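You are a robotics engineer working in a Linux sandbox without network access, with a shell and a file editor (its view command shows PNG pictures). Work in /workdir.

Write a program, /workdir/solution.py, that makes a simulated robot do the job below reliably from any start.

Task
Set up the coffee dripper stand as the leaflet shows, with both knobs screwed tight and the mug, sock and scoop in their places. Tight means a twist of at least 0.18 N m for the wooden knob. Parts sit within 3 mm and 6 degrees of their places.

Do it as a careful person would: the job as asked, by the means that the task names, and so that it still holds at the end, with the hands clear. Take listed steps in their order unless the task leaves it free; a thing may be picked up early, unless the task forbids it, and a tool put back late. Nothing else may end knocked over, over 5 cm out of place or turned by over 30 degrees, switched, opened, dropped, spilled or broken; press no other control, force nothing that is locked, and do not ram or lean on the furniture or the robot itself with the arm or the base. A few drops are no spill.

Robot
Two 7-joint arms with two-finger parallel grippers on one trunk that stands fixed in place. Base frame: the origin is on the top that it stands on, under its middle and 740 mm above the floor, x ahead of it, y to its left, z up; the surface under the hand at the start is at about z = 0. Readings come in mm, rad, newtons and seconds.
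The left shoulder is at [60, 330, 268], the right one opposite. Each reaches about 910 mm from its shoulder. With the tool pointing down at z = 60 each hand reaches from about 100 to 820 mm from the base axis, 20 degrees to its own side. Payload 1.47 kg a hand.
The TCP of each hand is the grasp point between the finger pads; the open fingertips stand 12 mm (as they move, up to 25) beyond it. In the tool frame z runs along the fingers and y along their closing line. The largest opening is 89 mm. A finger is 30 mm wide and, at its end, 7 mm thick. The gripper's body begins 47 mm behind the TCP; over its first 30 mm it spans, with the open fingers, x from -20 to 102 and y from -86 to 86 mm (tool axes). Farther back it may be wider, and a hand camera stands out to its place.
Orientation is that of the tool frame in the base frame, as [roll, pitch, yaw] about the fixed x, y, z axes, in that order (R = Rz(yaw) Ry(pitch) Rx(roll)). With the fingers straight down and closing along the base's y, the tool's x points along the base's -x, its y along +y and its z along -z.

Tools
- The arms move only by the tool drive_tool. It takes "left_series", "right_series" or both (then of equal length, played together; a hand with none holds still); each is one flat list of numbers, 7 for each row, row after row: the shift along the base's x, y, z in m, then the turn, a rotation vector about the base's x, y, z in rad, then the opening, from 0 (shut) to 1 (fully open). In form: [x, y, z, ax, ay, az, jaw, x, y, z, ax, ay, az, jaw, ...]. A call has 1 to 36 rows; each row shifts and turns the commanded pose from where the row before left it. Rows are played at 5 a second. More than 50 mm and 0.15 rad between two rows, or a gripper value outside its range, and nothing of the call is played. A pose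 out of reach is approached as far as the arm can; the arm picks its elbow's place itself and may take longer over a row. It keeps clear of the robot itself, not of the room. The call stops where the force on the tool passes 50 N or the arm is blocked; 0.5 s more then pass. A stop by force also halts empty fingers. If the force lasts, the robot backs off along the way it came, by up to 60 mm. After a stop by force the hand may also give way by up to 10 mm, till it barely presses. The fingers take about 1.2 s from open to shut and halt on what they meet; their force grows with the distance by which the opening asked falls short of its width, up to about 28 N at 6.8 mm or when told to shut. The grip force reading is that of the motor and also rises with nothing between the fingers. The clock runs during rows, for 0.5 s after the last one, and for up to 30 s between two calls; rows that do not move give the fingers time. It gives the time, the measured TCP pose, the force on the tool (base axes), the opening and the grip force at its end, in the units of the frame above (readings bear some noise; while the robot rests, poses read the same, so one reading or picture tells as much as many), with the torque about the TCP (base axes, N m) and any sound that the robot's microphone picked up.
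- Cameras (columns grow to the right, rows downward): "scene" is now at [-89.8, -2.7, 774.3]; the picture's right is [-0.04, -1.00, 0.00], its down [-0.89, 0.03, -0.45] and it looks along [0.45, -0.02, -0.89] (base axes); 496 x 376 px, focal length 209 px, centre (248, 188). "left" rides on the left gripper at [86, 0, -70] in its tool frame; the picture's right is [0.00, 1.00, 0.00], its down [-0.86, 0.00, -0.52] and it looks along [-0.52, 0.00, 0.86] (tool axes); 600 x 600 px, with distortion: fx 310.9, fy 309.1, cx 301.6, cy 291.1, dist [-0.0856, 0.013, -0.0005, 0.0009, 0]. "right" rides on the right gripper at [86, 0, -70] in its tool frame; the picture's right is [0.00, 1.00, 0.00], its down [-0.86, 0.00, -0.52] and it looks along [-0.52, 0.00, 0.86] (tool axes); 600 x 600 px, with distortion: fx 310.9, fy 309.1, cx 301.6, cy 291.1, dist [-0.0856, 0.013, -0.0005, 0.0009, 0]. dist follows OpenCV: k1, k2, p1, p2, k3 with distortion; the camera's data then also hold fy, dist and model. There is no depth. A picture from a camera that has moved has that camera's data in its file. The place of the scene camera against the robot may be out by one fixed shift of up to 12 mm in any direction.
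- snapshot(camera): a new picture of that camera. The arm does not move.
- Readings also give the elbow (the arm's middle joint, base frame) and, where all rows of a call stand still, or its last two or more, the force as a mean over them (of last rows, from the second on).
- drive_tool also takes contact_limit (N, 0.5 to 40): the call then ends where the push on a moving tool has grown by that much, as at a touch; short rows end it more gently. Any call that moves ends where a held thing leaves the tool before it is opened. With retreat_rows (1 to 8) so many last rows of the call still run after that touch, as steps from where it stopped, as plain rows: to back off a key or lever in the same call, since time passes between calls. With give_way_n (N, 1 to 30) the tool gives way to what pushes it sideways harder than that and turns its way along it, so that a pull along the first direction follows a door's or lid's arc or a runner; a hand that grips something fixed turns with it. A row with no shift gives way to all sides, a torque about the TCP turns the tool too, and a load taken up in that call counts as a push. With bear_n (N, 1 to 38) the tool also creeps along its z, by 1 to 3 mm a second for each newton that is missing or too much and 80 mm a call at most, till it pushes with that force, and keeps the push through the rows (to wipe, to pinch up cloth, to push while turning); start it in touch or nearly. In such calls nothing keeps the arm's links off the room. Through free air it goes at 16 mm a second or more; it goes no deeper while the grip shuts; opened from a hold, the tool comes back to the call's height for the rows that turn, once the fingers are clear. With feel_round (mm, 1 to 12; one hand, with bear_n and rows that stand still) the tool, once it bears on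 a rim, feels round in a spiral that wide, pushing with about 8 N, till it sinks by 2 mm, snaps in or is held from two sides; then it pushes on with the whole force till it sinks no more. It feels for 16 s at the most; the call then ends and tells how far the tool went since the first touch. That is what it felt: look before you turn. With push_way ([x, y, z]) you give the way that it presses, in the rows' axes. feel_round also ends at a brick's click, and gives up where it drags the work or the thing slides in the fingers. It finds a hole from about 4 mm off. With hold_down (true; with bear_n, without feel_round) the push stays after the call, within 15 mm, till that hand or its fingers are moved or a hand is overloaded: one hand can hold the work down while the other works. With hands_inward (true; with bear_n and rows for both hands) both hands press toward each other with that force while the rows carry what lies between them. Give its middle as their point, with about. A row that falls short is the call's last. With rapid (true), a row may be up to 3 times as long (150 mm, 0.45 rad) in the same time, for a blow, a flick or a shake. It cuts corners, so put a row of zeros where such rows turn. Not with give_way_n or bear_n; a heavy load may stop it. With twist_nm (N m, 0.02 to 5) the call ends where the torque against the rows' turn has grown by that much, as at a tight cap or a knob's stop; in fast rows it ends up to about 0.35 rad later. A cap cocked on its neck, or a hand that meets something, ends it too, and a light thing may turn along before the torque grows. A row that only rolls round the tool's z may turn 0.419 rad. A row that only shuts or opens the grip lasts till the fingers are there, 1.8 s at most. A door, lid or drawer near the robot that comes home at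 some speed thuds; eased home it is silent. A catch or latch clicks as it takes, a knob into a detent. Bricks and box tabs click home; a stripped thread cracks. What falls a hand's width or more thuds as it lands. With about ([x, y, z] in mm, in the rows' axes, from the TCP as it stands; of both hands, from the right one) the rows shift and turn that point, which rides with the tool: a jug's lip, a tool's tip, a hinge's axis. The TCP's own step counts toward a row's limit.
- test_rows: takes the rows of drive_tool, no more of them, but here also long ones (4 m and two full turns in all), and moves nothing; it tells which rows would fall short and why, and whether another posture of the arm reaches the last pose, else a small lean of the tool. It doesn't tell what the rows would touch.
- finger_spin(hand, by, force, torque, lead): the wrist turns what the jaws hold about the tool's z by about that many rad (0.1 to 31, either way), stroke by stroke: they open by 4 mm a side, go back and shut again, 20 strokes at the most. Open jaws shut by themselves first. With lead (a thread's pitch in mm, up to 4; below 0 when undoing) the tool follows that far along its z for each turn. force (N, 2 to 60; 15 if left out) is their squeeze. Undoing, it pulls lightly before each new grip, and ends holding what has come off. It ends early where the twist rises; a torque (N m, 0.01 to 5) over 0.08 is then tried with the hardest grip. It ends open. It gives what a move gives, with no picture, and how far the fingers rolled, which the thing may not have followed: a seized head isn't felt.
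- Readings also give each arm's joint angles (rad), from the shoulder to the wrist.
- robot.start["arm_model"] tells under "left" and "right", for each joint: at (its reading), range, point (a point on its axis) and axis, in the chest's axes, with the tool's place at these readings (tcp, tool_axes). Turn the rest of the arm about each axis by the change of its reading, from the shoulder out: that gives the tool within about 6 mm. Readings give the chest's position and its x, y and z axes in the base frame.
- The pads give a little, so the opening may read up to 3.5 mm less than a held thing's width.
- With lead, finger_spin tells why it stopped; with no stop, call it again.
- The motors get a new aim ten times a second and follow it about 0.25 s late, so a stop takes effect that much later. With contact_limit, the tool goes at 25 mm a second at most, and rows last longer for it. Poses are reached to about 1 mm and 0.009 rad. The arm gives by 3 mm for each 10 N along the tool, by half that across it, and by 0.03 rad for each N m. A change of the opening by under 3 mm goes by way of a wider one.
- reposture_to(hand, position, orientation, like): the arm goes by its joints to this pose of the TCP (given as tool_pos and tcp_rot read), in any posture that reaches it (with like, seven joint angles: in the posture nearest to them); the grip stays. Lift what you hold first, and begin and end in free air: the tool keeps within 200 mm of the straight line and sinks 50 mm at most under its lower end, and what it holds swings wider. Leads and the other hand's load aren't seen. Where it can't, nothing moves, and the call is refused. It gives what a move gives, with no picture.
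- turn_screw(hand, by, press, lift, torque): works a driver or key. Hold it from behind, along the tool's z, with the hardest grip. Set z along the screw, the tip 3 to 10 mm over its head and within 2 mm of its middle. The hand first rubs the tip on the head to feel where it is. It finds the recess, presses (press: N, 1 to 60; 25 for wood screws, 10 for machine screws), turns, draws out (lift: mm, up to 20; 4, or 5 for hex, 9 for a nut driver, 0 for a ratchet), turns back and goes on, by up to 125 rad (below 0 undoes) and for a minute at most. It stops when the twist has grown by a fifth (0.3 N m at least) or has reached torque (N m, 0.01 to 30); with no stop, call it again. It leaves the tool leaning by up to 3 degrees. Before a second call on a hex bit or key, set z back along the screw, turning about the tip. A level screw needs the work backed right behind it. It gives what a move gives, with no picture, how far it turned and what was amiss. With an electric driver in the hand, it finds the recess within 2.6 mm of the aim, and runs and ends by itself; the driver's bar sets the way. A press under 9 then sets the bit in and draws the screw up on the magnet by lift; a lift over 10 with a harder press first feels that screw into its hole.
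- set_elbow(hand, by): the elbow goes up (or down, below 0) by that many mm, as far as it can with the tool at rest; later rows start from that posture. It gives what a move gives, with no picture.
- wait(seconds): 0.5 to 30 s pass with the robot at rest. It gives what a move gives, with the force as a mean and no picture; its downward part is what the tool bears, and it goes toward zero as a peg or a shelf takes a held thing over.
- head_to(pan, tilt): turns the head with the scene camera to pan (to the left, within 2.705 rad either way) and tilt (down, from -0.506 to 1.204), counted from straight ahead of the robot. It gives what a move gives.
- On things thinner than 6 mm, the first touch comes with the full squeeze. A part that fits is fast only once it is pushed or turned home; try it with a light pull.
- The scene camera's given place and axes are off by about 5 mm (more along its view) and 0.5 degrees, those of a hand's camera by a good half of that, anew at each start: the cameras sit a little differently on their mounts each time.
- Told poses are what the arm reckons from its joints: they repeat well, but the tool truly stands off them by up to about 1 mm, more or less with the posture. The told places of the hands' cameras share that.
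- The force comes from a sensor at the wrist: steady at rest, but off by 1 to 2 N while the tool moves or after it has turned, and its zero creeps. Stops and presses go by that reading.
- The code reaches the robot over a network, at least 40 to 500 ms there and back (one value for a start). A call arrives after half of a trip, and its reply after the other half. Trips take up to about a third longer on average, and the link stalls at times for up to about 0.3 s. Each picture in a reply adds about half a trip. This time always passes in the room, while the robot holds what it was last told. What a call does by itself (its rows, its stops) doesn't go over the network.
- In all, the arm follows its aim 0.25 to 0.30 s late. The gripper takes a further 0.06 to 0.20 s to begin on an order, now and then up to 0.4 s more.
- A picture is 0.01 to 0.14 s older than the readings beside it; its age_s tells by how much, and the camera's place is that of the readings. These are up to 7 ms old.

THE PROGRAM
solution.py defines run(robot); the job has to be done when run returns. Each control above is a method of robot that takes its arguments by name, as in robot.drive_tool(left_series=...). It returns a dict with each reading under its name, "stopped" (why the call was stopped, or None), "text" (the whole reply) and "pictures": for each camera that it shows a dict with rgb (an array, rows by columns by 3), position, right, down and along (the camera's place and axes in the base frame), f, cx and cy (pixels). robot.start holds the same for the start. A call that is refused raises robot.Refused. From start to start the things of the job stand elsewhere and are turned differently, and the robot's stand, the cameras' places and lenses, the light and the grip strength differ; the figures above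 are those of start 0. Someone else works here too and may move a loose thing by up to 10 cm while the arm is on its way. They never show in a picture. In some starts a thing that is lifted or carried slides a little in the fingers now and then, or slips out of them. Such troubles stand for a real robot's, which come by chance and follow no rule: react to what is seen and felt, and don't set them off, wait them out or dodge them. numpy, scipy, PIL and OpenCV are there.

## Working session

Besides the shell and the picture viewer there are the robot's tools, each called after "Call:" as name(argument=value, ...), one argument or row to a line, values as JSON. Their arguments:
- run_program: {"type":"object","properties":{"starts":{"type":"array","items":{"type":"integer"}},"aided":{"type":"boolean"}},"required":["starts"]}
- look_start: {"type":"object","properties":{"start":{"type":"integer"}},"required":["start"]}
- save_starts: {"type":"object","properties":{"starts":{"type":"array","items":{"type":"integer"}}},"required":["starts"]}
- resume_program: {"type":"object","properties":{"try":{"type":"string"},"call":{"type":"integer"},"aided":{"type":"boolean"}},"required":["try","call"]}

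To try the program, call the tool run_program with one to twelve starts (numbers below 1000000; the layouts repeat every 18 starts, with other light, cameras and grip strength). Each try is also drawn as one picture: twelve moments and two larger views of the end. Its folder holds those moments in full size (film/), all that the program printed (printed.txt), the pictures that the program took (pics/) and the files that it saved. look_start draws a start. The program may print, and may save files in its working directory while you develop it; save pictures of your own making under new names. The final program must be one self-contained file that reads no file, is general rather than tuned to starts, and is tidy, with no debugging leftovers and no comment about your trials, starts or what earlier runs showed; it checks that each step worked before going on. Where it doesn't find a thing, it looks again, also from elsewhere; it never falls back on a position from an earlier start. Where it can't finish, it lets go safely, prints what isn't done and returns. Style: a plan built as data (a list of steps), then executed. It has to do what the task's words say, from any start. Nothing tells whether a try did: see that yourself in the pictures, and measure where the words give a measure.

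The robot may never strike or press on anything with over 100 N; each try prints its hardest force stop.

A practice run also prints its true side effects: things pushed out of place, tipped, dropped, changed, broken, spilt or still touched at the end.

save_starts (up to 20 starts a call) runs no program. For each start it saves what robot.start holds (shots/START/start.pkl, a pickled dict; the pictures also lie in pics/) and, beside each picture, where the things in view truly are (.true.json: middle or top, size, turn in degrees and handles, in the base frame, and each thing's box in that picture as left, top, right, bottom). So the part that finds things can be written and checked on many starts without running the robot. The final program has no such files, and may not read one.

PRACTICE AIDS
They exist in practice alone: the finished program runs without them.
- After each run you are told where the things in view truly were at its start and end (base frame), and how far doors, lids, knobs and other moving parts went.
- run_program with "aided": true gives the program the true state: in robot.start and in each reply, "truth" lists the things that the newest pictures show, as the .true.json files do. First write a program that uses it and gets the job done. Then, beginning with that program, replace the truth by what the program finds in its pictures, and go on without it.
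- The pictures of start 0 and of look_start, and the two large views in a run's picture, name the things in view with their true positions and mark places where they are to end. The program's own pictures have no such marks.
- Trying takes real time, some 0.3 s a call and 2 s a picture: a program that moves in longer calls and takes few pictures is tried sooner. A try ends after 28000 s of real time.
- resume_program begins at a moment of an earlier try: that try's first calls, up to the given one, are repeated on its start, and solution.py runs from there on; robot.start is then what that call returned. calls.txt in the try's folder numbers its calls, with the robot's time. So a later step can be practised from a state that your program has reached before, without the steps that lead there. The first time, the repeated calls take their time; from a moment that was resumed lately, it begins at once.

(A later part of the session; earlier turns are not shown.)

```bash
cd /workdir; cat src/66_eyes.py
```

```text
# ---------------------------------------------------------------------------------------------------------- looking

HEAD_PANS, HEAD_TILT = (-1.1, -2.2, 1.1, 2.2, 0.0), 1.2
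TALLEST_THING, TALLEST_LOOSE_THING = 275.0, 115.0
ALONG_THE_WALL = [(x, 150, 130) for x in (300, 0, -300)]
SURVEY_TARGETS = [(x, y, 0) for y in (-150, 170) for x in (-360, 0, 360)]
FROM_HIGH_ABOVE = [(elevation, distance) for distance in (450, 380, 520) for elevation in (80, 65, 50)]
FROM_ABOVE = [(elevation, distance) for distance in (240, 300, 380) for elevation in (75, 60, 45)]
FROM_THE_SIDE = [(elevation, distance) for distance in (220, 280, 350) for elevation in (25, 38, 12, 52)]
FROM_AFAR = [(elevation, distance) for distance in (380, 450, 320) for elevation in (30, 42, 20)]
PIVOTS = [turn(1, angle) for angle in (6, -6, 12, -12)]
SLIDES = [shift(x, 0, z) @ turn(1, angle) for x in (0, 14, -14) for z in (0, 12) for angle in (0, 12, -12)][1:]


def viewing_pose(target, azimuth, elevation, distance, roll):
    """The tool pose from which the hand's camera sees a target a little above the fingers."""
    facing = shift(*target) @ turn(2, azimuth) @ turn(1, 90 - elevation) @ shift(z=distance) @ turn(0, 180)
    return facing @ turn(2, roll) @ turn(0, -15) @ inverse(CAMERA_IN_TOOL)


def hidden_share(world, hand, eye, points, sought):
    """The share of some points that the robot or other things hide from an eye, or that lie against their own colour."""
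    rays, balls = points - eye, world.arm_balls(OTHER[hand])
    along = np.clip((balls[:, :3] - eye) @ rays.T / (rays ** 2).sum(1), 0, 1)
    hidden = (norm(eye + along[..., None] * rays - balls[:, None, :3], axis=2) < balls[:, 3:] + 2).any(0)
    for solid in TRUNK + COLUMNS:
        enter, leave = solid.crossing(eye, rays)
        hidden |= (enter < leave) & (leave > 0) & (enter < 1)
    for thing in world.located():
        near = norm(np.cross(thing.centre - eye, unit(rays)), axis=1).min() < thing.shape.radius
        if near and thing not in sought:
            alike = all(thing.shape.colours[0] == other.shape.colours[0] for other in sought) and len(sought)
            hit = thing.shape.first_hit(apply(inverse(thing.pose), eye), rays @ thing.pose[:3, :3])
            hidden |= hit < (np.inf if alike else 0.99)
    return hidden.mean()


def viewpoints(world, hand, points, stances, sought=(), earlier=()):
    """A few (cost, hand, posture) from which a hand sees some points.

    stances lists (elevation, distance) in order of preference. The line of sight should differ from the earlier ones.
    """
    target, mover = points.mean(0), Mover(world, hand, world.opening[hand], slack=TRAVEL_SLACK + 4)
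    poses, costs = [], []
    for (rank, (elevation, distance)), azimuth in itertools.product(enumerate(stances), range(0, 360, 20)):
        sight = direction(azimuth, elevation)
        rolled = np.array([viewing_pose(target, azimuth, elevation, distance, roll) for roll in range(0, 360, 45)])
        reach = norm(rolled[:, :3, 3] - 240 * rolled[:, :3, 2] - SHOULDER[hand], axis=1)
        rolled = rolled[(reach > 270) & (reach < 680)]
        rolled = rolled[mover.hand_room(rolled) >= 0] if len(rolled) else rolled
        if len(rolled):
            shared = [sight * unit(view.eye - target) for view in earlier]
            sameness = max([abs(x + y) + abs(z) for x, y, z in shared], default=0)
            cost = 0.12 * rank + 8 * max(sameness - 0.55, 0)
            cost += 6 * hidden_share(world, hand, target + distance * sight, points, sought)
            poses += list(rolled)
            costs += [cost] * len(rolled)
    effort = [np.dot(gap(world.tool[hand], pose), (1 / 900, 1 / 200)) + 0.5 * max(pose[2, 2] + 0.3, 0)
              + 0.4 * max(unit(SHOULDER[hand] - pose[:3, 3]) @ pose[:3, 2], 0) for pose in poses]
    found = []
    for index in np.argsort(np.add(costs, effort))[:150]:
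        joints, strain = mover.ranked_postures(poses[index])
        if len(joints):
            found.append((costs[index] + 0.6 * strain[0], hand, joints[0]))
        if len(found) >= 12:
            break
    return found


def landmarks_of(thing):
    return apply(thing.pose, thing.shape.dots[:24])


def looseness(thing):
    return LYING_LOOSELY if thing.shape in (SOCK, SCOOP) or 3 < tilt_of(thing.pose) < 87 else LYING_FLAT


class Eyes:
    """Takes pictures and keeps the world's record of the things up to date."""

    def __init__(self, body):
        self.body, self.world = body, body.world
        self.mounts = {camera: np.zeros(6) for camera in ("scene", *HANDS)}

    def picture(self, camera):
        reply = self.body.call("snapshot", camera=camera)
        return View(camera, reply["pictures"][camera], self.world, self.mounts[camera])

    def look(self, points, stances, sought=(), earlier=(), hands=HANDS):
        """Takes a picture of some points with whichever free hand gets the better view."""
        return self.picture(self.body.travel([option for hand in hands if not self.world.load_of(hand)
                                              for option in viewpoints(self.world, hand, points, stances, sought, earlier)]))

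    def look_round(self, points, stances, sought, count, earlier=()):
        """Adds to some earlier pictures as many of `count` more, from different sides, as the arms can take."""
        views = list(earlier)
        with suppress(Blocked):
            for _ in range(count):
                views.append(self.look(points, stances, sought, views))
        return views

    def find_room(self):
        """Finds the table and the leaflet; gives the pictures that the hands took for that."""
        views = []
        for pan in HEAD_PANS:
            self.body.call("head_to", pan=pan, tilt=HEAD_TILT)
            views.append(self.picture("scene"))
        self.world.table = find_table(views)
        for hand, tool in dict(self.world.tool).items():
            self.body.glide(hand, raised(tool, max(TALLEST_THING + 50 - tool[2, 3], 0)))
            views.append(self.picture(hand))
        with self.world.keeping_above(TALLEST_THING):
            self.find_leaflet(views)
        return views[len(HEAD_PANS):]

    def find_leaflet(self, views):
        """Looks along the wall until the leaflet has been seen well."""
        world, leaflet, guess = self.world, self.world["leaflet"], None
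        for target in apply(world.table, ALONG_THE_WALL * 2):
            with suppress(Blocked):
                views.append(self.look(target + ring(150, 0, count=8), FROM_HIGH_ABOVE, earlier=views[-1:]))
            evidence = SheetEvidence(world, views, leaflet)
            score, guess = next(iter(evidence.best_poses(LEAFLET.starts)), (0, None))
            if score > 15000 and evidence.judge(guess)[0] > 0.35:
                break
        leaflet.pose = guess if score > 0 else None

    def search(self, thing, views, first=0, fallen=True):
        """Looks for a thing in the views from `first` on, and checks it in all of them; tells whether it was found."""
        shape, evidence = thing.shape, Evidence(self.world, views, thing)
        found, support = evidence.best_poses(shape.lies if fallen else shape.starts, first), Support(0, 0)
        poses = [pose for score, pose in found if score > 0.6 * found[0][0] and evidence.judge(pose)[0] > 0.25]
        if poses:
            self.world.put(thing, poses[0])
            support = self.measure_loose(thing, views, poses)
        if found and fallen and len(views) > 1 and support.share < shape.crisp and shape is not BASE:
            flat, thing.pose = thing.pose, evidence.best_propped([pose for _, pose in found])
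            propped = self.measure_loose(thing, views, [thing.pose], PROPPED)
            if propped.confirms and propped.share > support.share + 0.08 and evidence.judge(thing.pose)[0] > 0.4:
                return True
            thing.pose = flat
        if not support.confirms:
            self.world.forget(thing)
        return support.confirms

    def measure_loose(self, thing, views, poses, deviations=None):
        """Fits a thing that lies by itself, from each of some poses and from their lookalikes."""
        poses = [pose @ change for pose in poses for change in [np.eye(4), *thing.shape.lookalikes]]
        return best_fit(self.world, views, thing, {thing: looseness(thing) if deviations is None else deviations}, poses)

    def likely_poses(self, thing, views):
        """Where a loose thing was, and where its colours put it if that is elsewhere."""
        shifted = Evidence(self.world, views, thing).best_shifted(thing.pose)
        return [thing.pose, shifted] if gap(shifted, thing.pose)[0] > 6 else [thing.pose]

    def frame_spreads(self):
        return {part: FLAT_AND_FAST if part.shape is BASE else STANDING_FAST for part in self.world.frame()}

    def measure_on_stand(self, thing, views, guesses=()):
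        """Fits a thing that is held over the stand or sits on it, with the stand's frame; it may be at some guesses."""
        own = {thing: HELD if thing.holder else PLAY_IN_SEAT.get(thing.shape, SEATED)}
        if thing.holder and all(view.camera == thing.holder or len(outline(self.world, view, thing)[0]) < 10 for view in views):
            own[thing] = HELD * DEPTH_UNSEEN
        if guesses:
            best_fit(self.world, views, thing, own, [thing.pose, *guesses])
        return best_fit(self.world, views, thing, {**self.frame_spreads(), **own}, [thing.pose], (NARROW_SEARCH, WIDE_SEARCH))

    def survey(self, views, things, fallen=False):
        """Looks over the table, front first, until some things are found or every part of it was seen twice."""
        world, targets, searched = self.world, apply(self.world.table, SURVEY_TARGETS), 0
        with world.keeping_above(TALLEST_LOOSE_THING * (len(things) > 1)):
            for count, target in enumerate([*targets, *targets]):
                with suppress(Blocked):
                    views.append(self.look(target + ring(150, 0, count=8), FROM_HIGH_ABOVE,
                                           earlier=views[-len(targets):][:1] if count >= len(targets) else ()))
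                if count >= 2:
                    if all([self.search(thing, views, searched, fallen) for thing in things if thing.pose is None]):
                        return
                    searched = len(views)

    def calibrate(self):
        """Learns how the hands' cameras sit on their mounts, from views of the base; tells whether that worked."""
        base, views = self.world["base"], []
        if base.pose is None:
            self.find_anywhere(base)
        for hand, stances in itertools.product(HANDS, (FROM_ABOVE, FROM_ABOVE[::-1], FROM_ABOVE)):
            with suppress(Blocked):
                views.append(self.look(landmarks_of(base), stances, [base], views[-2:], [hand]))
        if not self.measure_loose(base, views, [base.pose]).confirms:
            self.find_again(base, views[-1:])
            raise Trouble("the base was not where it had been seen")
        seen = [thing for thing in self.world.located()
                if norm(thing.centre - base.centre) < 300 and thing.shape is not LEAFLET]
        return fit(self.world, views, {thing: looseness(thing) for thing in seen}, calibrate=True)[base].confirms

    def find_again(self, thing, views=()):
        """Looks for a thing that is not where it was: in the views at hand, round its last place, then everywhere."""
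        around, views = np.r_[thing.centre[:2], 0] + ring(130, 0, count=8), list(views)
        self.world.last_seen.update(self.world.poses())
        self.world.forget(thing)
        if views and self.search(thing, views):
            return
        for _ in range(2):
            with suppress(Blocked):
                views.append(self.look(around, FROM_HIGH_ABOVE, earlier=views))
                if self.search(thing, views, len(views) - 1):
                    return
        self.find_anywhere(thing)

    def find_anywhere(self, thing):
        self.survey([], [thing], fallen=True)
        if thing.pose is None:
            raise Lost(f"the {thing.name} is nowhere to be seen")

    def gone_near(self, thing, views):
        """The loose things near a thing that the views show to be no longer where they were."""
        return [other for other in self.world.located() if other is not thing and other.seat is None and not other.holder
                and other.shape is not LEAFLET and norm(other.centre - thing.centre) < 220 and self.is_gone(other, views)]

    def is_still_there(self, thing, hand, tolerance):
        """Measures a thing's place anew with a hand's camera; says no if it has moved by more than so many mm."""
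        pose, views = thing.pose, [self.picture(hand)]
        if thing.seat is not None:
            self.measure_frame(views)
        elif best_fit(self.world, views, thing, {thing: looseness(thing) * HARDLY_TURNED},
                      self.likely_poses(thing, views)).denies:
            return False
        return gap(thing.pose, pose)[0] < tolerance

    def confirm(self, thing, views):
        """Measures a loose thing in fresh views; finds it and its neighbours again, and says no, if they were moved."""
        gone = self.gone_near(thing, views)
        before, support = thing.centre, self.measure_loose(thing, views, self.likely_poses(thing, views))
        there = support.confirms and norm(thing.centre - before) < 30
        if not support.confirms:
            self.find_again(thing, views)
        elif there and support.share < thing.shape.crisp:
            self.find_again(thing, self.look_round(landmarks_of(thing), FROM_ABOVE, [thing], 2, views))
        for other in gone:
            with suppress(Lost):
                self.find_again(other, views)
        return there and not gone

    def is_gone(self, thing, views):
        share, seen = Evidence(self.world, views, thing).judge(thing.pose)
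        return seen > 0.6 and share < -0.1

    def inspect(self, thing):
        """Takes a close look at a loose thing, wherever it is by now."""
        if thing.pose is None:
            self.find_anywhere(thing)
        views = []
        for _ in range(3):
            views = [self.look(landmarks_of(thing), FROM_ABOVE, [thing], views)]
            if self.confirm(thing, views):
                return True
        raise Trouble(f"the {thing.name} cannot be made out")

    def measure_frame(self, views):
        """Fits the base and what stands on it; if it is not there any more, it is found again."""
        base = self.world["base"]
        support = best_fit(self.world, views, base, self.frame_spreads(), [base.pose])
        if support.denies and support.count > 120:
            self.find_again(base, views)
            raise Trouble("the base has moved")

    def sees_load(self, thing):
        """Measures a held thing against the stand from where the cameras are; says no if either is not there."""
        views = [self.picture(hand) for hand in HANDS]
        return not self.measure_on_stand(thing, views).denies and not self.is_gone(self.world["base"], views)

    def measure_load(self, thing, point):
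        """Measures a held thing against the stand near the point where they are to meet; tells whether that worked."""
        world, hand = self.world, thing.holder
        nearest = sorted(apply(thing.pose, thing.shape.dots[:60]), key=lambda dot: norm(dot - point))
        points = np.r_[point + ring(14, 2, count=6), nearest[:12:2]]
        views = self.look_round(points, FROM_THE_SIDE, [thing], 2, [self.picture(hand)])
        self.measure_frame(views)
        support = self.measure_on_stand(thing, views)
        for good_enough, slides in ((0.6, SLIDES), (0.85 * (thing.shape is not KNOB), PIVOTS)):
            if support.share < good_enough:
                support = self.measure_on_stand(thing, views, [world.tool[hand] @ slide @ thing.in_tool for slide in slides])
        return not support.denies
```

```bash
cd /workdir; ls runs/030_start181; cat dev/r_drop.py; cat runs/030_start181/trace.txt | cut -c1-230 | head -120
```

```text
belief.pkl
calls.txt
film
film.png
log.pkl
pics
printed.txt
solution.py
trace.txt
import random
TO_DROP = {}
_hop = Body.hop
def hop(self, hand, joints):
    load = self.world.load_of(hand)
    if load and load.name in TO_DROP:
        budget, start = TO_DROP[load.name], self.world.joints[hand]
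        dist = norm(tool_pose(hand, joints)[:3, 3] - tool_pose(hand, start)[:3, 3])
        if dist > budget:
            del TO_DROP[load.name]
            _hop(self, hand, start + (joints - start) * budget / dist)
            tr('   DROP', load.name, load.centre.round())
            self.robot.drive_tool(**{hand + '_series': ([0] * 6 + [min((self.world.opening[hand] + 30) / 88.8, 1)]) * 2}); CALLS[0] += 1
            BELIEF[CALLS[0] - 1] = BELIEF[CALLS[0] - 2]
            self.play(hand, [np.zeros(6)] * 3)
        else: TO_DROP[load.name] -= dist
    return _hop(self, hand, joints)
Body.hop = hop
full_run = run
def run(robot):
    rng = random.Random(int(np.asarray(robot.start['pictures']['scene']['rgb']).sum()))
    for s in rng.sample(PLAN, 4): TO_DROP[s.part] = rng.uniform(70, 400)
    full_run(robot)
  18   24    leaflet 8 (array([358., 561., 132.]), np.float64(39.0)) [([347.0, 572.0, 133.0], 40.0)]
  24   41    loose base 6 0.96/616 belief [217.6 162.9  11. ] -123/0 true [221.0, 163.0, 11.0] -123/0
  24   41    loose top 6 0.92/969 belief [518.  336.7   7. ] -8/0 true [520.0, 336.0, 7.0] -8/0
  24   41    loose post A 6 0.91/500 belief [ 289.6 -105.4   10. ] -56/90 true [291.0, -104.0, 10.0] 38/90
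  24   41    loose post B 6 0.99/199 belief [126.  -27.1  10. ] 174/90 true [128.0, -25.0, 10.0] 43/90
  24   41    loose mug 6 0.74/360 belief [405.6  24.8  33. ] 113/0 true [407.0, 27.0, 33.0] 112/0
  24   41    loose sock 6 0.98/120 belief [  40.6 -152.2   59.6] 64/0 true [43.0, -150.0, 60.0] 64/0
  24   41    loose block 6 0.90/249 
  24   41    loose scoop 6 0.86/384 belief [534.  104.5   6.2] -70/86 true [536.0, 105.0, 9.0] -71/86
  24   41    loose knob A 6 0.69/170 belief [252.8   9.2  12.5] 0/0 true [255.0, 11.0, 13.0] -35/0
  24   41    loose knob B 6 0.77/197 belief [487.7  -5.4  12.5] 0/0 true [490.0, -5.0, 13.0] -128/0
  27   74    loose beaker 7 0.94/53 
  45  107    loose base 6 0.97/1791 belief [219.7 164.5  11. ] -123/0 true [221.0, 163.0, 11.0] -123/0
  45  107    adjust base [35. 50.]
  49  143    still base True belief [223.1 165.   11. ] -123/0 true [221.0, 163.0, 11.0] -123/0
  52  147    still base True belief [223.3 164.7  11. ] -123/0 true [221.0, 163.0, 11.0] -123/0
  53  149    grip right 31.2 33.2
  58  159    loose base 1 1.00/402 belief [239.5 197.1  11.1] -73/0 true [238.0, 195.0, 11.0] -73/0
  58  159 == mug into the recess
  60  164    loose mug 1 0.79/131 belief [407.4  27.   33. ] 112/0 true [407.0, 27.0, 33.0] 112/0
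  60  164   leg mug ('right', True, np.float64(3.4)) cpu 0
  64  174    still mug True belief [408.4  26.   33. ] 112/0 true [407.0, 27.0, 33.0] 112/0
  69  180    still mug True belief [408.4  26.   33. ] 112/0 true [407.0, 27.0, 33.0] 112/0
  70  182    grip right 56.7 57
  72  184    DROP mug [347. 112.  78.]
  74  189   TROUBLE the mug slipped out of the fingers
  74  189 == mug into the recess
  76  191    loose mug 1 0.21/57 belief [346.7 111.2  33. ] 0/0 true [358.0, 114.0, 33.0] 102/0
  76  191    FIND AGAIN mug
  76  191    loose mug 1 0.64/138 belief [359.4 113.2  33. ] 102/0 true [358.0, 114.0, 33.0] 102/0
  78  197    loose mug 1 0.73/138 belief [357.9 113.5  33. ] 102/0 true [358.0, 114.0, 33.0] 102/0
  78  197   leg mug ('right', True, np.float64(4.0)) cpu 0
  82  206    still mug True belief [359.5 115.5  33. ] 102/0 true [358.0, 114.0, 33.0] 102/0
  86  210    still mug True belief [359.7 115.4  33. ] 102/0 true [358.0, 114.0, 33.0] 102/0
  87  212    grip right 56.7 57
  96  226    on stand mug 3 0.80/491 [ 3.5 25.   0.9  0.6] belief [233.5 198.9  76.3] 168/1 true [234.0, 199.0, 76.0] 168/0
  96  226    on stand mug 3 0.79/492 [ 3.5 25.   0.8  0.7] belief [233.4 198.8  76.3] 169/1 true [234.0, 199.0, 76.0] 168/0
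 103  239     touch True [0.1 0.7 0.2]
 105  239    on stand mug 2 0.82/307 [ 0.8  0.7  0.4 -0.2] belief [230.5 200.8  51.8] 168/0 true [231.0, 200.0, 51.0] 167/1
 105  239    lower True [0.1 0.7 0.2]
 112  252    on stand mug 2 0.88/287 [ 0.9  0.   0.  -0.8] belief [231.6 200.6  51.1] 167/0 true [231.0, 200.0, 51.0] 167/0
 112  252   checked mug True [ 0.   0.   0.  -0.8]
 112  252 == review
 119  266    on stand mug 3 0.64/250 [ 0.7 -0.   0.  -0.5] belief [230.6 199.7  51.1] 167/0 true [231.0, 200.0, 51.0] 167/0
 119  266   checked mug True [ 0.   0.   0.  -0.5]
 121  271    loose post A 1 0.97/235 belief [ 292.3 -105.1   10. ] 134/90 true [291.0, -104.0, 10.0] 38/90
 123  274    loose post B 1 0.85/177 belief [129.2 -26.1  10. ] -48/90 true [128.0, -25.0, 10.0] 43/90
 127  281    FIND AGAIN post B
 127  281    loose post B 3 0.95/622 belief [130.5 -25.3  10. ] 135/90 true [128.0, -25.0, 10.0] 43/90
 127  281   leg post A ('left', True, np.float64(4.4)) cpu 1
 127  281   leg post B ('left', False, np.float64(8.6)) cpu 1
 127  281   leg post B ('left', False, np.float64(8.8)) cpu 2
 127  281   leg post A ('left', True, np.float64(4.3)) cpu 0
 127  281   leg post A ('left', True, np.float64(4.3)) cpu 0
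 127  281   leg post B ('left', False, np.float64(8.7)) cpu 1
 127  281   leg post B ('left', False, np.float64(8.7)) cpu 1
 127  281   leg post A ('left', True, np.float64(4.4)) cpu 0
 127  281 == left post into its socket
 129  292    loose post A 1 0.96/246 belief [ 293.8 -102.9   10. ] 168/90 true [291.0, -104.0, 10.0] 38/90
 129  292   leg post A ('left', True, np.float64(4.4)) cpu 0
 133  300    still post A True belief [ 290.4 -103.4   10. ] 168/90 true [291.0, -104.0, 10.0] 38/90
 137  305    still post A True belief [ 290.2 -103.4   10. ] 168/90 true [291.0, -104.0, 10.0] 38/90
 138  307    grip left 20.0 20
 141  311    DROP post A [293. 157. 142.]
 143  315   TROUBLE the post A slipped out of the fingers
 143  315 == left post into its socket
 145  317    loose post A 1 0.96/201 belief [269.4  62.5  10. ] 77/90 true [270.0, 63.0, 10.0] -63/90
 147  322    loose post A 1 0.99/204 belief [269.6  62.3  10. ] 176/90 true [270.0, 63.0, 10.0] -63/90
 147  322   leg post A ('right', True, np.float64(6.1)) cpu 1
 152  330    still post A True belief [272.1  62.8  10. ] 177/90 true [270.0, 63.0, 10.0] -63/90
 157  336    still post A True belief [272.7  62.4  10. ] 177/90 true [270.0, 63.0, 10.0] -63/90
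 158  338    grip right 20.0 20
 167  351    on stand post A 3 0.93/520 [ 1.3 45.3  0.4  0.3] belief [220.5 262.1 163.3] -73/0 true [221.0, 262.0, 163.0] 107/0
 174  360     touch True [-0.6 -0.4 15.6]
 179  368     touch True [0.4 0.8 0.5]
 182  370    on stand post A 2 0.89/172 [ 3.3  1.4  1.  -0.3] belief [221.7 263.1 119.4] -73/1 true [222.0, 263.0, 118.0] 107/1
 182  370    lower True [ 0.6  3.  -0.2]
 186  374    on stand post A 2 0.87/341 [ 2.   2.6  0.9 -0.1] belief [222.3 261.3 120.6] -73/1 true [223.0, 262.0, 118.0] 107/0
 186  374   checked post A True [0. 0. 0. 0.]
 186  374 == review
 192  384    on stand mug 3 0.79/253 [ 1.  -0.   0.  -0.6] belief [230.9 199.1  51.1] 167/0 true [231.0, 200.0, 51.0] 167/0
 192  384   checked mug True [ 0.   0.   0.  -0.6]
 192  384    on stand post A 3 0.84/397 [ 1.  -0.5  0.3  0. ] belief [221.3 261.8 117.6] -73/0 true [223.0, 262.0, 118.0] 107/0
 192  384   checked post A True [ 0. -0.  0.  0.]
 192  384 == right post into its socket
 194  390    loose post B 1 0.91/192 belief [130.7 -27.3  10. ] 137/90 true [128.0, -25.0, 10.0] 43/90
 194  390   leg post B ('left', False, np.float64(8.6)) cpu 1
 198  399    still post B True belief [128.7 -25.4  10. ] 136/90 true [128.0, -25.0, 10.0] 43/90
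 201  402    still post B False belief [ 209.1 -111.1   10. ] 136/90 true [128.0, -25.0, 10.0] 43/90
 202  404   TROUBLE the post B is not where it was
 202  404 == right post into its socket
 204  407    loose post B 1 0.99/118 belief [128.5 -25.   10. ] 137/90 true [128.0, -25.0, 10.0] 43/90
 206  411    loose post B 1 0.93/218 belief [127.  -25.1  10. ] 142/90 true [128.0, -25.0, 10.0] 43/90
 206  411   leg post B ('left', False, np.float64(8.7)) cpu 2
 208  416    still post B True belief [128.3 -25.4  10. ] 143/90 true [128.0, -25.0, 10.0] 43/90
 212  421    still post B False belief [ 205.5 -107.2   10. ] 142/90 true [128.0, -25.0, 10.0] 43/90
 213  423   TROUBLE the post B is not where it was
 213  423 == right post into its socket
 215  426    loose post B 1 1.00/120 belief [128.8 -25.4  10. ] 140/90 true [128.0, -25.0, 10.0] 43/90
 217  430    loose post B 1 0.92/220 belief [127.  -25.9  10. ] 147/90 true [128.0, -25.0, 10.0] 43/90
 217  430   leg post B ('left', False, np.float64(8.7)) cpu 1
 219  435    still post B True belief [128.4 -25.4  10. ] 147/90 true [128.0, -25.0, 10.0] 43/90
 223  439    still post B False belief [ 205.  -106.5   10. ] 147/90 true [128.0, -25.0, 10.0] 43/90
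 224  442   TROUBLE the post B is not where it was
 224  442 == right post into its socket
 226  444    loose post B 1 0.99/121 belief [128.9 -25.5  10. ] 143/90 true [128.0, -25.0, 10.0] 43/90
 228  448    loose post B 1 0.93/221 belief [126.9 -25.2  10. ] -137/90 true [128.0, -25.0, 10.0] 43/90
 228  448   leg post B ('left', False, np.float64(8.7)) cpu 1
 230  453    still post B True belief [128.6 -25.4  10. ] -137/90 true [128.0, -25.0, 10.0] 43/90
 233  456    still post B False belief [ 203.5 -105.1   10. ] -137/90 true [128.0, -25.0, 10.0] 43/90
 234  459   TROUBLE the post B is not where it was
 234  459 == right post into its socket
 236  461    loose post B 1 1.00/122 belief [128.6 -25.3  10. ] 155/90 true [128.0, -25.0, 10.0] 43/90
 238  466    loose post B 1 0.93/221 belief [126.8 -25.1  10. ] -74/90 true [128.0, -25.0, 10.0] 43/90
 238  466   leg post B ('left', False, np.float64(8.7)) cpu 1
 240  470    still post B True belief [127.9 -25.1  10. ] -73/90 true [128.0, -25.0, 10.0] 43/90
 245  476    still post B False belief [ 205.4 -107.8   10. ] -73/90 true [128.0, -25.0, 10.0] 43/90
 246  478   TROUBLE the post B is not where it was
 246  478 == right post into its socket
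 248  481    loose post B 1 0.99/119 belief [128.5 -24.9  10. ] -142/90 true [128.0, -25.0, 10.0] 43/90
```

Call:
run_program(
  starts=[1001,1002,1003],
)

```text
start 1001: the program ran to its end; ended at 827 s after 435 calls; force stops 0; side effects: none; picture: runs/031_start1001/film.png
truly, at the start (base frame, mm): dripper base middle [462.0, 27.0, 11.0], turned 56.0 degrees; dripper post middle [336.0, -92.0, 10.0], turned 46.0 degrees; dripper post middle [252.0, -141.0, 10.0], turned 45.0 degrees; dripper top middle [477.0, 299.0, 7.0], turned 37.0 degrees; enamel mug middle [208.0, -233.0, 33.0], turned 10.0 degrees; cotton coffee sock middle [266.0, 125.0, 15.0], turned -138.0 degrees; coffee scoop middle [568.0, 213.0, 9.0], turned 106.0 degrees; wooden knob middle [709.0, 144.0, 13.0], turned 50.0 degrees; wooden knob middle [634.0, 123.0, 13.0], turned -21.0 degrees; leaflet middle [366.0, 549.0, 133.0], turned 56.0 degrees
truly, at the end (base frame, mm): dripper base middle [462.0, 27.0, 11.0], turned 56.0 degrees; dripper post middle [496.0, 86.0, 118.0], turned 146.0 degrees; dripper post middle [420.0, -26.0, 118.0], turned -34.0 degrees; dripper top middle [459.0, 30.0, 214.0], turned -124.0 degrees; enamel mug middle [464.0, 20.0, 51.0], turned -63.0 degrees; cotton coffee sock middle [266.0, 125.0, 15.0], turned -138.0 degrees; coffee scoop middle [568.0, 213.0, 9.0], turned 106.0 degrees; wooden knob middle [411.0, 29.0, 35.0], turned 172.0 degrees; inner terrace door middle [-378.0, 270.0, 625.0], slid to 1150.0 (shut 0.0, open 2200.0); middle terrace door middle [-418.0, 298.0, 626.0], slid to 0.0 (shut 0.0, open 1120.0)
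truly, parts that move: inner terrace door slides from 0 (shut) to 2200 (open) mm: 1150 at the start, 1150 to 1150 on the way, 1150 at the end; middle terrace door slides from 0 (shut) to 1120 (open) mm: 0 at the start, 0 to 0 on the way, 0 at the end
left knob screwed tight: the fingers did not close on the knob A as they should
left knob screwed tight: the fingers did not close on the knob A as they should
left knob screwed tight: the fingers did not close on the knob A as they should
left knob screwed tight: the fingers did not close on the knob A as they should
left knob screwed tight: the fingers did not close on the knob A as they should
left knob screwed tight: the fingers did not close on the knob A as they should
left knob screwed tight: the knob A did not stay in its place
left knob screwed tight: the knob A cannot be made out
left knob screwed tight: the knob A cannot be made out
left knob screwed tight: there is no free way for the arm
left knob screwed tight: there is no free way for the arm
left knob screwed tight: there is no free way for the arm
left knob screwed tight: there is no free way for the arm
left knob screwed tight: there is no free way for the arm
Giving up: left knob screwed tight: out of attempts
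Not done: left knob screwed tight; right knob screwed tight; sock into the top; scoop into its hole

start 1002: the program ran to its end; ended at 1077 s after 561 calls; force stops 0; side effects: none; picture: runs/031_start1002/film.png
truly, at the start (base frame, mm): dripper base middle [176.0, 154.0, 11.0], turned 57.0 degrees; dripper post middle [254.0, -18.0, 10.0], turned 94.0 degrees; dripper post middle [186.0, -66.0, 10.0], turned 89.0 degrees; dripper top middle [169.0, 434.0, 7.0], turned -180.0 degrees; enamel mug middle [390.0, -164.0, 33.0], turned 5.0 degrees; cotton coffee sock middle [152.0, -175.0, 60.0], turned 97.0 degrees; coffee scoop middle [370.0, 240.0, 9.0], turned 77.0 degrees; wooden knob middle [330.0, 316.0, 13.0], turned 10.0 degrees; wooden knob middle [406.0, 471.0, 13.0], turned -100.0 degrees; scoop block middle [330.0, 530.0, 13.0], turned 90.0 degrees
truly, at the end (base frame, mm): dripper base middle [177.0, 155.0, 11.0], turned 57.0 degrees; dripper post middle [136.0, 101.0, 118.0], turned 55.0 degrees; dripper post middle [209.0, 215.0, 118.0], turned 145.0 degrees; dripper top middle [172.0, 159.0, 214.0], turned 57.0 degrees; enamel mug middle [178.0, 148.0, 51.0], turned -59.0 degrees; cotton coffee sock middle [196.0, 142.0, 189.0], turned 57.0 degrees; coffee scoop middle [250.0, 189.0, 62.0], turned 58.0 degrees; wooden knob middle [209.0, 215.0, 233.0], turned 59.0 degrees; wooden knob middle [136.0, 101.0, 233.0], turned -58.0 degrees; scoop block middle [330.0, 530.0, 13.0], turned 90.0 degrees
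left post into its socket: the post A is not where it was
right post into its socket: the post B did not go in
The dripper stand is set up.

start 1003: the program ran to its end; ended at 1174 s after 547 calls; force stops 0; side effects: none; picture: runs/031_start1003/film.png
truly, at the start (base frame, mm): dripper base middle [351.0, 65.0, 11.0], turned -46.0 degrees; dripper post middle [212.0, 4.0, 10.0], turned 42.0 degrees; dripper post middle [232.0, -129.0, 10.0], turned 65.0 degrees; dripper top middle [565.0, 247.0, 7.0], turned -39.0 degrees; enamel mug middle [168.0, -241.0, 33.0], turned -65.0 degrees; cotton coffee sock middle [75.0, -116.0, 60.0], turned 46.0 degrees; coffee scoop middle [416.0, 283.0, 9.0], turned -135.0 degrees; wooden knob middle [715.0, 166.0, 13.0], turned 43.0 degrees; wooden knob middle [783.0, 330.0, 13.0], turned -71.0 degrees; leaflet middle [386.0, 549.0, 133.0], turned 45.0 degrees; scoop block middle [679.0, 283.0, 13.0], turned 45.0 degrees; clay beaker middle [54.0, -96.0, 46.0], turned 54.0 degrees
truly, at the end (base frame, mm): dripper base middle [349.0, 66.0, 11.0], turned -49.0 degrees; dripper post middle [398.0, 18.0, 118.0], turned 128.0 degrees; dripper post middle [308.0, 120.0, 118.0], turned 129.0 degrees; dripper top middle [354.0, 69.0, 214.0], turned 132.0 degrees; enamel mug middle [342.0, 66.0, 51.0], turned -166.0 degrees; cotton coffee sock middle [332.0, 49.0, 189.0], turned -48.0 degrees; coffee scoop middle [362.0, -13.0, 62.0], turned -46.0 degrees; wooden knob middle [308.0, 120.0, 233.0], turned -22.0 degrees; wooden knob middle [398.0, 18.0, 233.0], turned -74.0 degrees; leaflet middle [386.0, 549.0, 133.0], turned 45.0 degrees
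truly, parts that move: inner terrace door slides from 0 (shut) to 2200 (open) mm: 1150 at the start, 1150 to 1150 on the way, 1150 at the end
mug into the recess: the mug has shifted in the fingers
The dripper stand is set up.
```

View /workdir/runs/031_start1001/film.png

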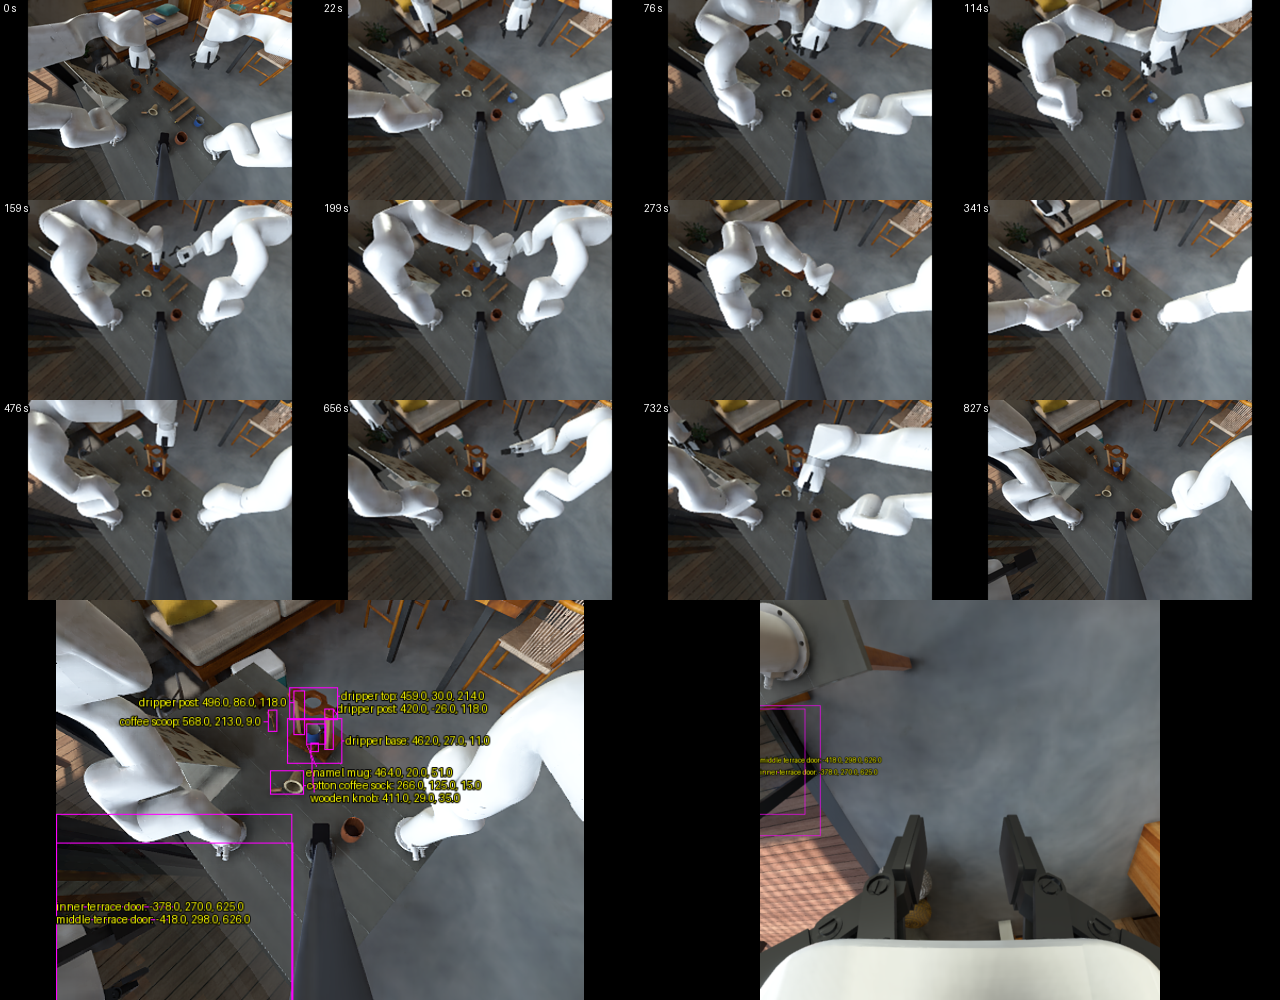

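```bash
cd /workdir; ls runs/031_start1001; ls runs/031_start1001/pics | wc -l; sed -n 1,3p runs/031_start1001/calls.txt | cut -c1-300; awk 'NR>=255' runs/031_start1001/calls.txt | cut -c1-170 | head -150
```

```text
calls.txt
film
film.png
pics
printed.txt
solution.py
284
1 2.0 s head_to
2 2.2 s snapshot
3 4.3 s head_to
255 489.0 s snapshot
256 494.0 s reposture_to
257 496.1 s reposture_to
258 496.4 s snapshot
259 497.9 s drive_tool
260 500.3 s drive_tool
261 502.2 s drive_tool
262 504.2 s drive_tool
263 506.1 s drive_tool
264 506.4 s snapshot
265 506.8 s snapshot
266 511.8 s reposture_to
267 512.0 s snapshot
268 514.6 s reposture_to
269 516.1 s reposture_to
270 516.4 s snapshot
271 521.5 s reposture_to
272 523.3 s reposture_to
273 524.7 s reposture_to
274 525.0 s snapshot
275 526.3 s drive_tool
276 528.6 s drive_tool
277 530.6 s drive_tool
278 532.5 s drive_tool
279 534.5 s drive_tool
280 534.7 s snapshot
281 535.1 s snapshot
282 539.4 s reposture_to
283 539.6 s snapshot
284 543.3 s reposture_to
285 543.5 s snapshot
286 548.3 s reposture_to
287 550.2 s reposture_to
288 551.7 s reposture_to
289 552.0 s snapshot
290 553.3 s drive_tool
291 555.6 s drive_tool
292 557.4 s drive_tool
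293 559.4 s drive_tool
294 561.3 s drive_tool
295 561.5 s snapshot
296 561.9 s snapshot
297 566.3 s reposture_to
298 566.5 s snapshot
299 570.3 s reposture_to
300 570.5 s snapshot
301 576.1 s reposture_to
302 577.9 s reposture_to
303 579.3 s reposture_to
304 579.5 s snapshot
305 580.9 s drive_tool
306 583.2 s drive_tool
307 585.0 s drive_tool
308 587.0 s drive_tool
309 588.9 s drive_tool
310 589.1 s snapshot
311 589.6 s snapshot
312 593.8 s reposture_to
313 594.0 s snapshot
314 597.6 s reposture_to
315 597.8 s snapshot
316 603.0 s drive_tool
317 605.8 s reposture_to
318 608.1 s reposture_to
319 608.3 s snapshot
320 609.6 s drive_tool
321 611.0 s drive_tool
322 612.4 s drive_tool
323 614.7 s drive_tool
324 616.5 s drive_tool
325 618.5 s drive_tool
326 620.4 s drive_tool
327 620.6 s snapshot
328 621.1 s snapshot
329 626.0 s reposture_to
330 626.2 s snapshot
331 630.5 s reposture_to
332 630.7 s snapshot
333 636.0 s reposture_to
334 638.2 s reposture_to
335 638.4 s snapshot
336 639.8 s drive_tool
337 641.2 s drive_tool
338 642.5 s drive_tool
339 644.8 s drive_tool
340 646.8 s drive_tool
341 648.8 s drive_tool
342 650.8 s drive_tool
343 651.0 s snapshot
344 651.4 s snapshot
345 655.8 s reposture_to
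346 656.0 s snapshot
347 660.1 s reposture_to
348 660.3 s snapshot
349 665.7 s reposture_to
350 665.9 s snapshot
351 669.3 s reposture_to
352 669.5 s snapshot
353 672.5 s reposture_to
354 672.7 s snapshot
355 677.7 s reposture_to
356 677.9 s snapshot
357 681.1 s reposture_to
358 681.3 s snapshot
359 685.0 s reposture_to
360 685.3 s snapshot
361 689.0 s reposture_to
362 689.2 s snapshot
363 692.7 s reposture_to
364 694.0 s reposture_to
365 694.2 s snapshot
366 701.0 s reposture_to
367 701.2 s snapshot
368 704.8 s reposture_to
369 707.4 s reposture_to
370 707.6 s snapshot
371 710.6 s reposture_to
372 713.1 s reposture_to
373 713.4 s snapshot
374 716.6 s reposture_to
375 716.8 s snapshot
376 720.4 s reposture_to
377 720.6 s snapshot
378 723.9 s reposture_to
379 724.2 s snapshot
380 728.1 s reposture_to
381 728.4 s snapshot
382 732.0 s reposture_to
383 734.9 s reposture_to
384 736.1 s reposture_to
385 736.3 s snapshot
386 739.1 s reposture_to
387 739.3 s snapshot
388 743.2 s reposture_to
389 746.0 s reposture_to
390 746.2 s snapshot
391 750.2 s reposture_to
392 750.5 s snapshot
393 753.2 s reposture_to
394 753.4 s snapshot
395 756.2 s reposture_to
396 756.4 s snapshot
397 759.7 s reposture_to
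398 760.0 s snapshot
399 764.3 s reposture_to
400 764.5 s snapshot
401 767.8 s reposture_to
402 768.0 s snapshot
403 769.9 s reposture_to
404 770.2 s snapshot
```

```bash
cd /workdir; awk 'NR>=205 && NR<=266' runs/031_start1001/calls.txt | cut -c1-60 | paste - - - ; ls runs/031_start1001/pics | grep png | awk '{printf "%s ", $0}' | cut -c1-4000; cat dev/data.py
```

```text
205 405.1 s snapshot	206 407.7 s reposture_to	207 409.4 s reposture_to
208 411.0 s reposture_to	209 412.6 s drive_tool	210 412.8 s snapshot
211 414.0 s drive_tool	212 416.4 s drive_tool	213 416.6 s snapshot
214 418.7 s drive_tool	215 420.0 s drive_tool	216 421.9 s reposture_to
217 425.5 s reposture_to	218 428.1 s reposture_to	219 430.1 s reposture_to
220 430.4 s snapshot	221 433.4 s reposture_to	222 433.6 s snapshot
223 435.7 s reposture_to	224 435.9 s snapshot	225 439.5 s drive_tool
226 440.5 s drive_tool	227 442.2 s wait	228 444.5 s drive_tool
229 444.7 s snapshot	230 445.1 s snapshot	231 447.5 s drive_tool
232 449.1 s drive_tool	233 451.0 s drive_tool	234 451.2 s snapshot
235 451.6 s snapshot	236 455.0 s reposture_to	237 455.2 s snapshot
238 458.9 s reposture_to	239 461.4 s reposture_to	240 461.6 s snapshot
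241 466.6 s reposture_to	242 468.5 s reposture_to	243 468.8 s snapshot
244 470.1 s drive_tool	245 471.5 s drive_tool	246 473.9 s drive_tool
247 475.7 s drive_tool	248 477.7 s drive_tool	249 479.7 s drive_tool
250 479.9 s snapshot	251 480.3 s snapshot	252 485.0 s reposture_to
253 485.2 s snapshot	254 488.7 s reposture_to	255 489.0 s snapshot
256 494.0 s reposture_to	257 496.1 s reposture_to	258 496.4 s snapshot
259 497.9 s drive_tool	260 500.3 s drive_tool	261 502.2 s drive_tool
262 504.2 s drive_tool	263 506.1 s drive_tool	264 506.4 s snapshot
265 506.8 s snapshot	266 511.8 s reposture_to	
000_left.png 000_right.png 000_scene.png 002_scene.png 004_scene.png 006_scene.png 008_scene.png 010_scene.png 012_left.png 014_right.png 020_left.png 023_right.png 025_right.png 028_left.png 031_left.png 033_left.png 037_left.png 040_right.png 044_right.png 048_right.png 051_left.png 059_left.png 063_left.png 071_left.png 077_right.png 082_right.png 091_left.png 092_right.png 097_left.png 099_left.png 103_left.png 105_left.png 108_left.png 114_left.png 119_left.png 127_left.png 129_right.png 133_right.png 147_left.png 148_right.png 151_left.png 152_right.png 154_right.png 159_left.png 162_left.png 170_left.png 173_right.png 175_right.png 185_left.png 186_right.png 189_left.png 190_right.png 195_right.png 205_left.png 208_left.png 215_left.png 217_right.png 220_right.png 226_left.png 227_right.png 230_left.png 231_right.png 234_right.png 236_right.png 239_right.png 244_left.png 247_left.png 255_left.png 257_right.png 259_right.png 264_left.png 265_right.png 270_left.png 271_right.png 273_right.png 276_left.png 279_left.png 287_left.png 288_right.png 290_right.png 292_left.png 295_left.png 302_left.png 303_right.png 305_right.png 308_left.png 312_left.png 319_left.png 320_right.png 322_right.png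 324_left.png 328_left.png 335_left.png 336_right.png 338_left.png 340_right.png 344_left.png 351_left.png 352_right.png 354_left.png 356_right.png 360_right.png 369_left.png 370_right.png 372_right.png 374_left.png 377_right.png 385_left.png 386_right.png 389_right.png 391_left.png 393_left.png 395_left.png 397_left.png 399_right.png 401_right.png 403_left.png 405_right.png 409_right.png 411_left.png 414_left.png 417_left.png 419_right.png 421_right.png 423_left.png 425_right.png 430_left.png 432_left.png 435_left.png 437_right.png 439_right.png 441_right.png 443_right.png 445_left.png 447_left.png 449_left.png 452_right.png 454_right.png 456_right.png 458_right.png 464_left.png 466_left.png 
import sys,glob,json; sys.path.insert(0,'/workdir/dev')
from viz import *
from lib import *
np.set_printoptions(precision=2,suppress=True,linewidth=170)
def truths(layout):
    T={}
    items=[t for c in ['scene','left','right'] for t in json.load(open(f'/workdir/shots/{layout}/pics/000_{c}.true.json'))['things']]
    for f in glob.glob('/workdir/runs/0[01][09]_start*/log.pkl'):
        if int(f.split('start')[1].split('/')[0])%18==layout and f.split('/')[3][:3] in('009','010'):
            for l in pickle.load(open(f,'rb')): items+=l['truth'] or []
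    for t in items: T[(t['name'],round(t['centre'][0]/8),round(t['centre'][1]/8))]=t
    out=[]
    for t in T.values():
        if not any(o['name']==t['name'] and norm(np.subtract(o['centre'],t['centre']))<5 for o in out): out.append(t)
    return out
if __name__=='__main__':
    A={l:truths(l) for l in range(18)}
    pickle.dump(A,open('/workdir/dev/truth.pkl','wb'))
    for l in A: print(l,len(A[l]),[(t['name'],t['centre'],t['yaw']) for t in A[l] if t['name'] in('leaflet','clay beaker','scoop block')])
TRUTH=pickle.load(open('/workdir/dev/truth.pkl','rb'))
class FakeRobot:
    def __init__(s,st): s.start=st
def world_at(state,w=None):
    w=w or World(); Body(FakeRobot(state),w); return w
def mounts(): return {c:np.zeros(6) for c in ('scene','left','right')}
def views_of(run,sel=None,M=None):
    M=M or mounts(); out=[]
    for i,l in enumerate(load(run)):
        if sel and not sel(i,l): continue
        out.append(View(l['cam'],l['pic'],world_at(l['state']),M[l['cam']]))
    return out
PANS=sorted([f.split('/')[3] for f in glob.glob('/workdir/runs/009_*/log.pkl')+glob.glob('/workdir/runs/010_*/log.pkl')])
def layout(r): return int(r.split('start')[1])%18
NAMES={'dripper base':BASE,'dripper post':POST,'dripper top':TOP,'enamel mug':MUG,'cotton coffee sock':SOCK,'coffee scoop':SCOOP,'wooden knob':KNOB,'scoop block':BLOCK,'leaflet':LEAFLET,'clay beaker':BEAKER}
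def true_poses(t):
    """candidate poses for a truth entry"""
    s=NAMES[t['name']]; c=np.array(t['centre']); yaw=t['yaw']; tilt=t['tilt']
    if s is POST and tilt>45: Rs=[turn(2,yaw+90-heading(s.rests[0][:3,2]))@s.rests[0]]
    elif s is SCOOP and tilt>45: Rs=[turn(2,yaw)@turn(0,tilt)]
    elif s is SOCK and tilt>45:
        Rs=[turn(2,yaw-heading(r[:3,0]))@r for r in s.rests[:2]]
    else: Rs=[turn(2,yaw)]
    cen=s.centre if s is not LEAFLET else np.array([0,0,133.])
    return [make_pose(c-R[:3,:3]@cen,R[:3,:3]) for R in Rs]
def true_world(truth,table=None):
    w=World(); w.table=table
    for t in truth:
        s=NAMES[t['name']]; th=next((x for x in w.things if x.shape is s and x.pose is None),None)
        if th: th.pose=true_poses(t)[0]
    return w
def overlay(w,v,things,size=400,zoom=None,at=None,reach=3):
    pts=[];
    for th in things:
        l,o,c=outline(w,v,th); pts.append(v.project(apply(v.pose_of(th),l)))
    allp=np.concatenate(pts)
    if not len(allp): return np.zeros((size,size,3),np.uint8)
    lo,hi=allp.min(0)-10,allp.max(0)+10; c=(lo+hi)/2 if at is None else v.project(np.array(at,float)); k=zoom or size/max(hi-lo)
    A=np.array([[k,0,size/2-k*c[0]],[0,k,size/2-k*c[1]]])
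    g=np.clip(v.rgb*min(3,110/np.median(v.rgb)),0,255).astype(np.uint8)
    im=cv2.warpAffine(g,A,(size,size),flags=cv2.INTER_CUBIC)
    for p in allp: cv2.circle(im,tuple(((A@np.r_[p,1])*16).astype(int)),12,(0,255,0),-1,cv2.LINE_AA,4)
    return im
def logged_world(l):
    w=World(); w.table=l.get('table')
    for t in w.things:
        if 'things' in l: t.pose,t.holder,t.in_tool,t.seat=l['things'][t.name]
    return world_at(l['state'],w)
def logged_views(L,idx,M=None,table=None):
    M=M or mounts(); out=[]
    for i in idx:
        w=logged_world(L[i])
        if table is not None: w.table=table
        out.append(View(L[i]['cam'],L[i]['pic'],w,M[L[i]['cam']]))
    return out
class Mock:
    class Refused(Exception): pass
    def __init__(s,state,verbose=False):
        s.q={h:np.array(state[h+'_joint angles']) for h in HANDS}; s.o={h:state[h+'_opening'] for h in HANDS}; s.v=verbose; s.hops=[]; s.clock=0.; s.width={h:0. for h in HANDS}
        s.start=s.reply()
    def reply(s):
        r={'stopped':None,'text':'','clock':s.clock}
        for h in HANDS:
            P=tool_pose(h,s.q[h]); r[h+'_tool_pos']=P[:3,3].tolist(); r[h+'_tcp_rot']=roll_pitch_yaw(P); r[h+'_joint angles']=s.q[h].tolist(); r[h+'_opening']=s.o[h]; r[h+'_force']=[0,0,0]; r[h+'_torque']=[0,0,0]
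        return r
    def reposture_to(s,hand,position,orientation,like):
        if s.v: print('   hop',hand,s.q[hand],'->',np.array(like),np.round(position))
        s.hops.append((hand,s.q[hand],np.array(like),s.q[OTHER[hand]])); s.clock+=1.2+np.abs(s.q[hand]-like).max(); s.q[hand]=np.array(like); return s.reply()
    def drive_tool(s,**k):
        for h in HANDS:
            if h+'_series' in k:
                rows=np.reshape(k[h+'_series'],(-1,7)); P=tool_pose(h,s.q[h]); Ps=[]
                for r in rows: P=make_pose(P[:3,3]+r[:3]*1000,Rotation.from_rotvec(r[3:6]).as_matrix()@P[:3,:3]); Ps.append(P)
                q=follow(h,s.q[h],Ps+[P])
                assert q is not None,'cannot follow'
                s.q[h]=q[-1]; s.o[h]=max(rows[-1,6]*FULL_OPENING,s.width[h]); s.clock+=.2*len(rows)+.8
        return s.reply()
    def head_to(s,**k): return s.reply()
def draw(w,eye,at,size=520,f=520,extra=()):
    """painter's render of the belief"""
    eye=np.array(eye,float); z=unit(np.array(at,float)-eye); x=unit(np.cross(z,Z if abs(z[2])<.98 else X)); y=np.cross(z,x)
    def pr(P): d=P-eye; return np.c_[d@x,d@y]/np.maximum(d@z,1)[:,None]*f+size/2
    im=np.full((size,size,3),235,np.uint8); items=[]
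    col={'red wood':(170,80,30),'light wood':(215,170,110),'brass':(220,200,0),'clay':(160,90,80),'cloth':(225,215,170),'blue':(40,80,200),'paper':(250,250,220)}
    cv2.fillPoly(im,[pr(apply(w.table,square(1,0)*np.r_[TABLE_HALF,0])).astype(np.int32)],(150,150,150))
    for t in w.located(): items+=[(apply(t.pose,s.corners),col[c]) for s,c in zip(t.shape.solids,t.shape.colours)]
    for P,s in robot_bodies(w,'x'): items.append((apply(P,s.corners),(250,250,255) if np.allclose(P,np.eye(4)) else (70,70,80)))
    items+=list(extra)
    for P,c in sorted(items,key=lambda i:-norm(i[0].mean(0)-eye)):
        if ((P-eye)@z).min()<20: continue
        h=cv2.convexHull(pr(P).astype(np.int32)); cv2.fillPoly(im,[h],c); cv2.polylines(im,[h],True,(0,0,0),1)
    return im
```

```bash
cd /workdir; cat > /tmp/m.py <<'E'
import sys,cv2,numpy as np,glob
run=sys.argv[1]; ims=[]
for n in sys.argv[2:]:
    f=glob.glob(f'/workdir/runs/{run}/pics/{int(n):03d}_*.png')[0]
    im=cv2.imread(f); im=np.clip(im*min(2.5,110/np.median(im)),0,255).astype(np.uint8); im=cv2.resize(im[100:500,100:500],(400,400)); cv2.putText(im,f.split('/')[-1][:-4],(5,20),0,.6,(0,255,255),2); ims.append(im)
while len(ims)%4: ims.append(np.zeros_like(ims[0]))
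cv2.imwrite('/workdir/pics/m.png',np.vstack([np.hstack(ims[i:i+4]) for i in range(0,len(ims),4)]))
E
python3 /tmp/m.py 031_start1001 244 247 255 257 259 264 265 270 271 273 276 279
```

```text
(no output)
```

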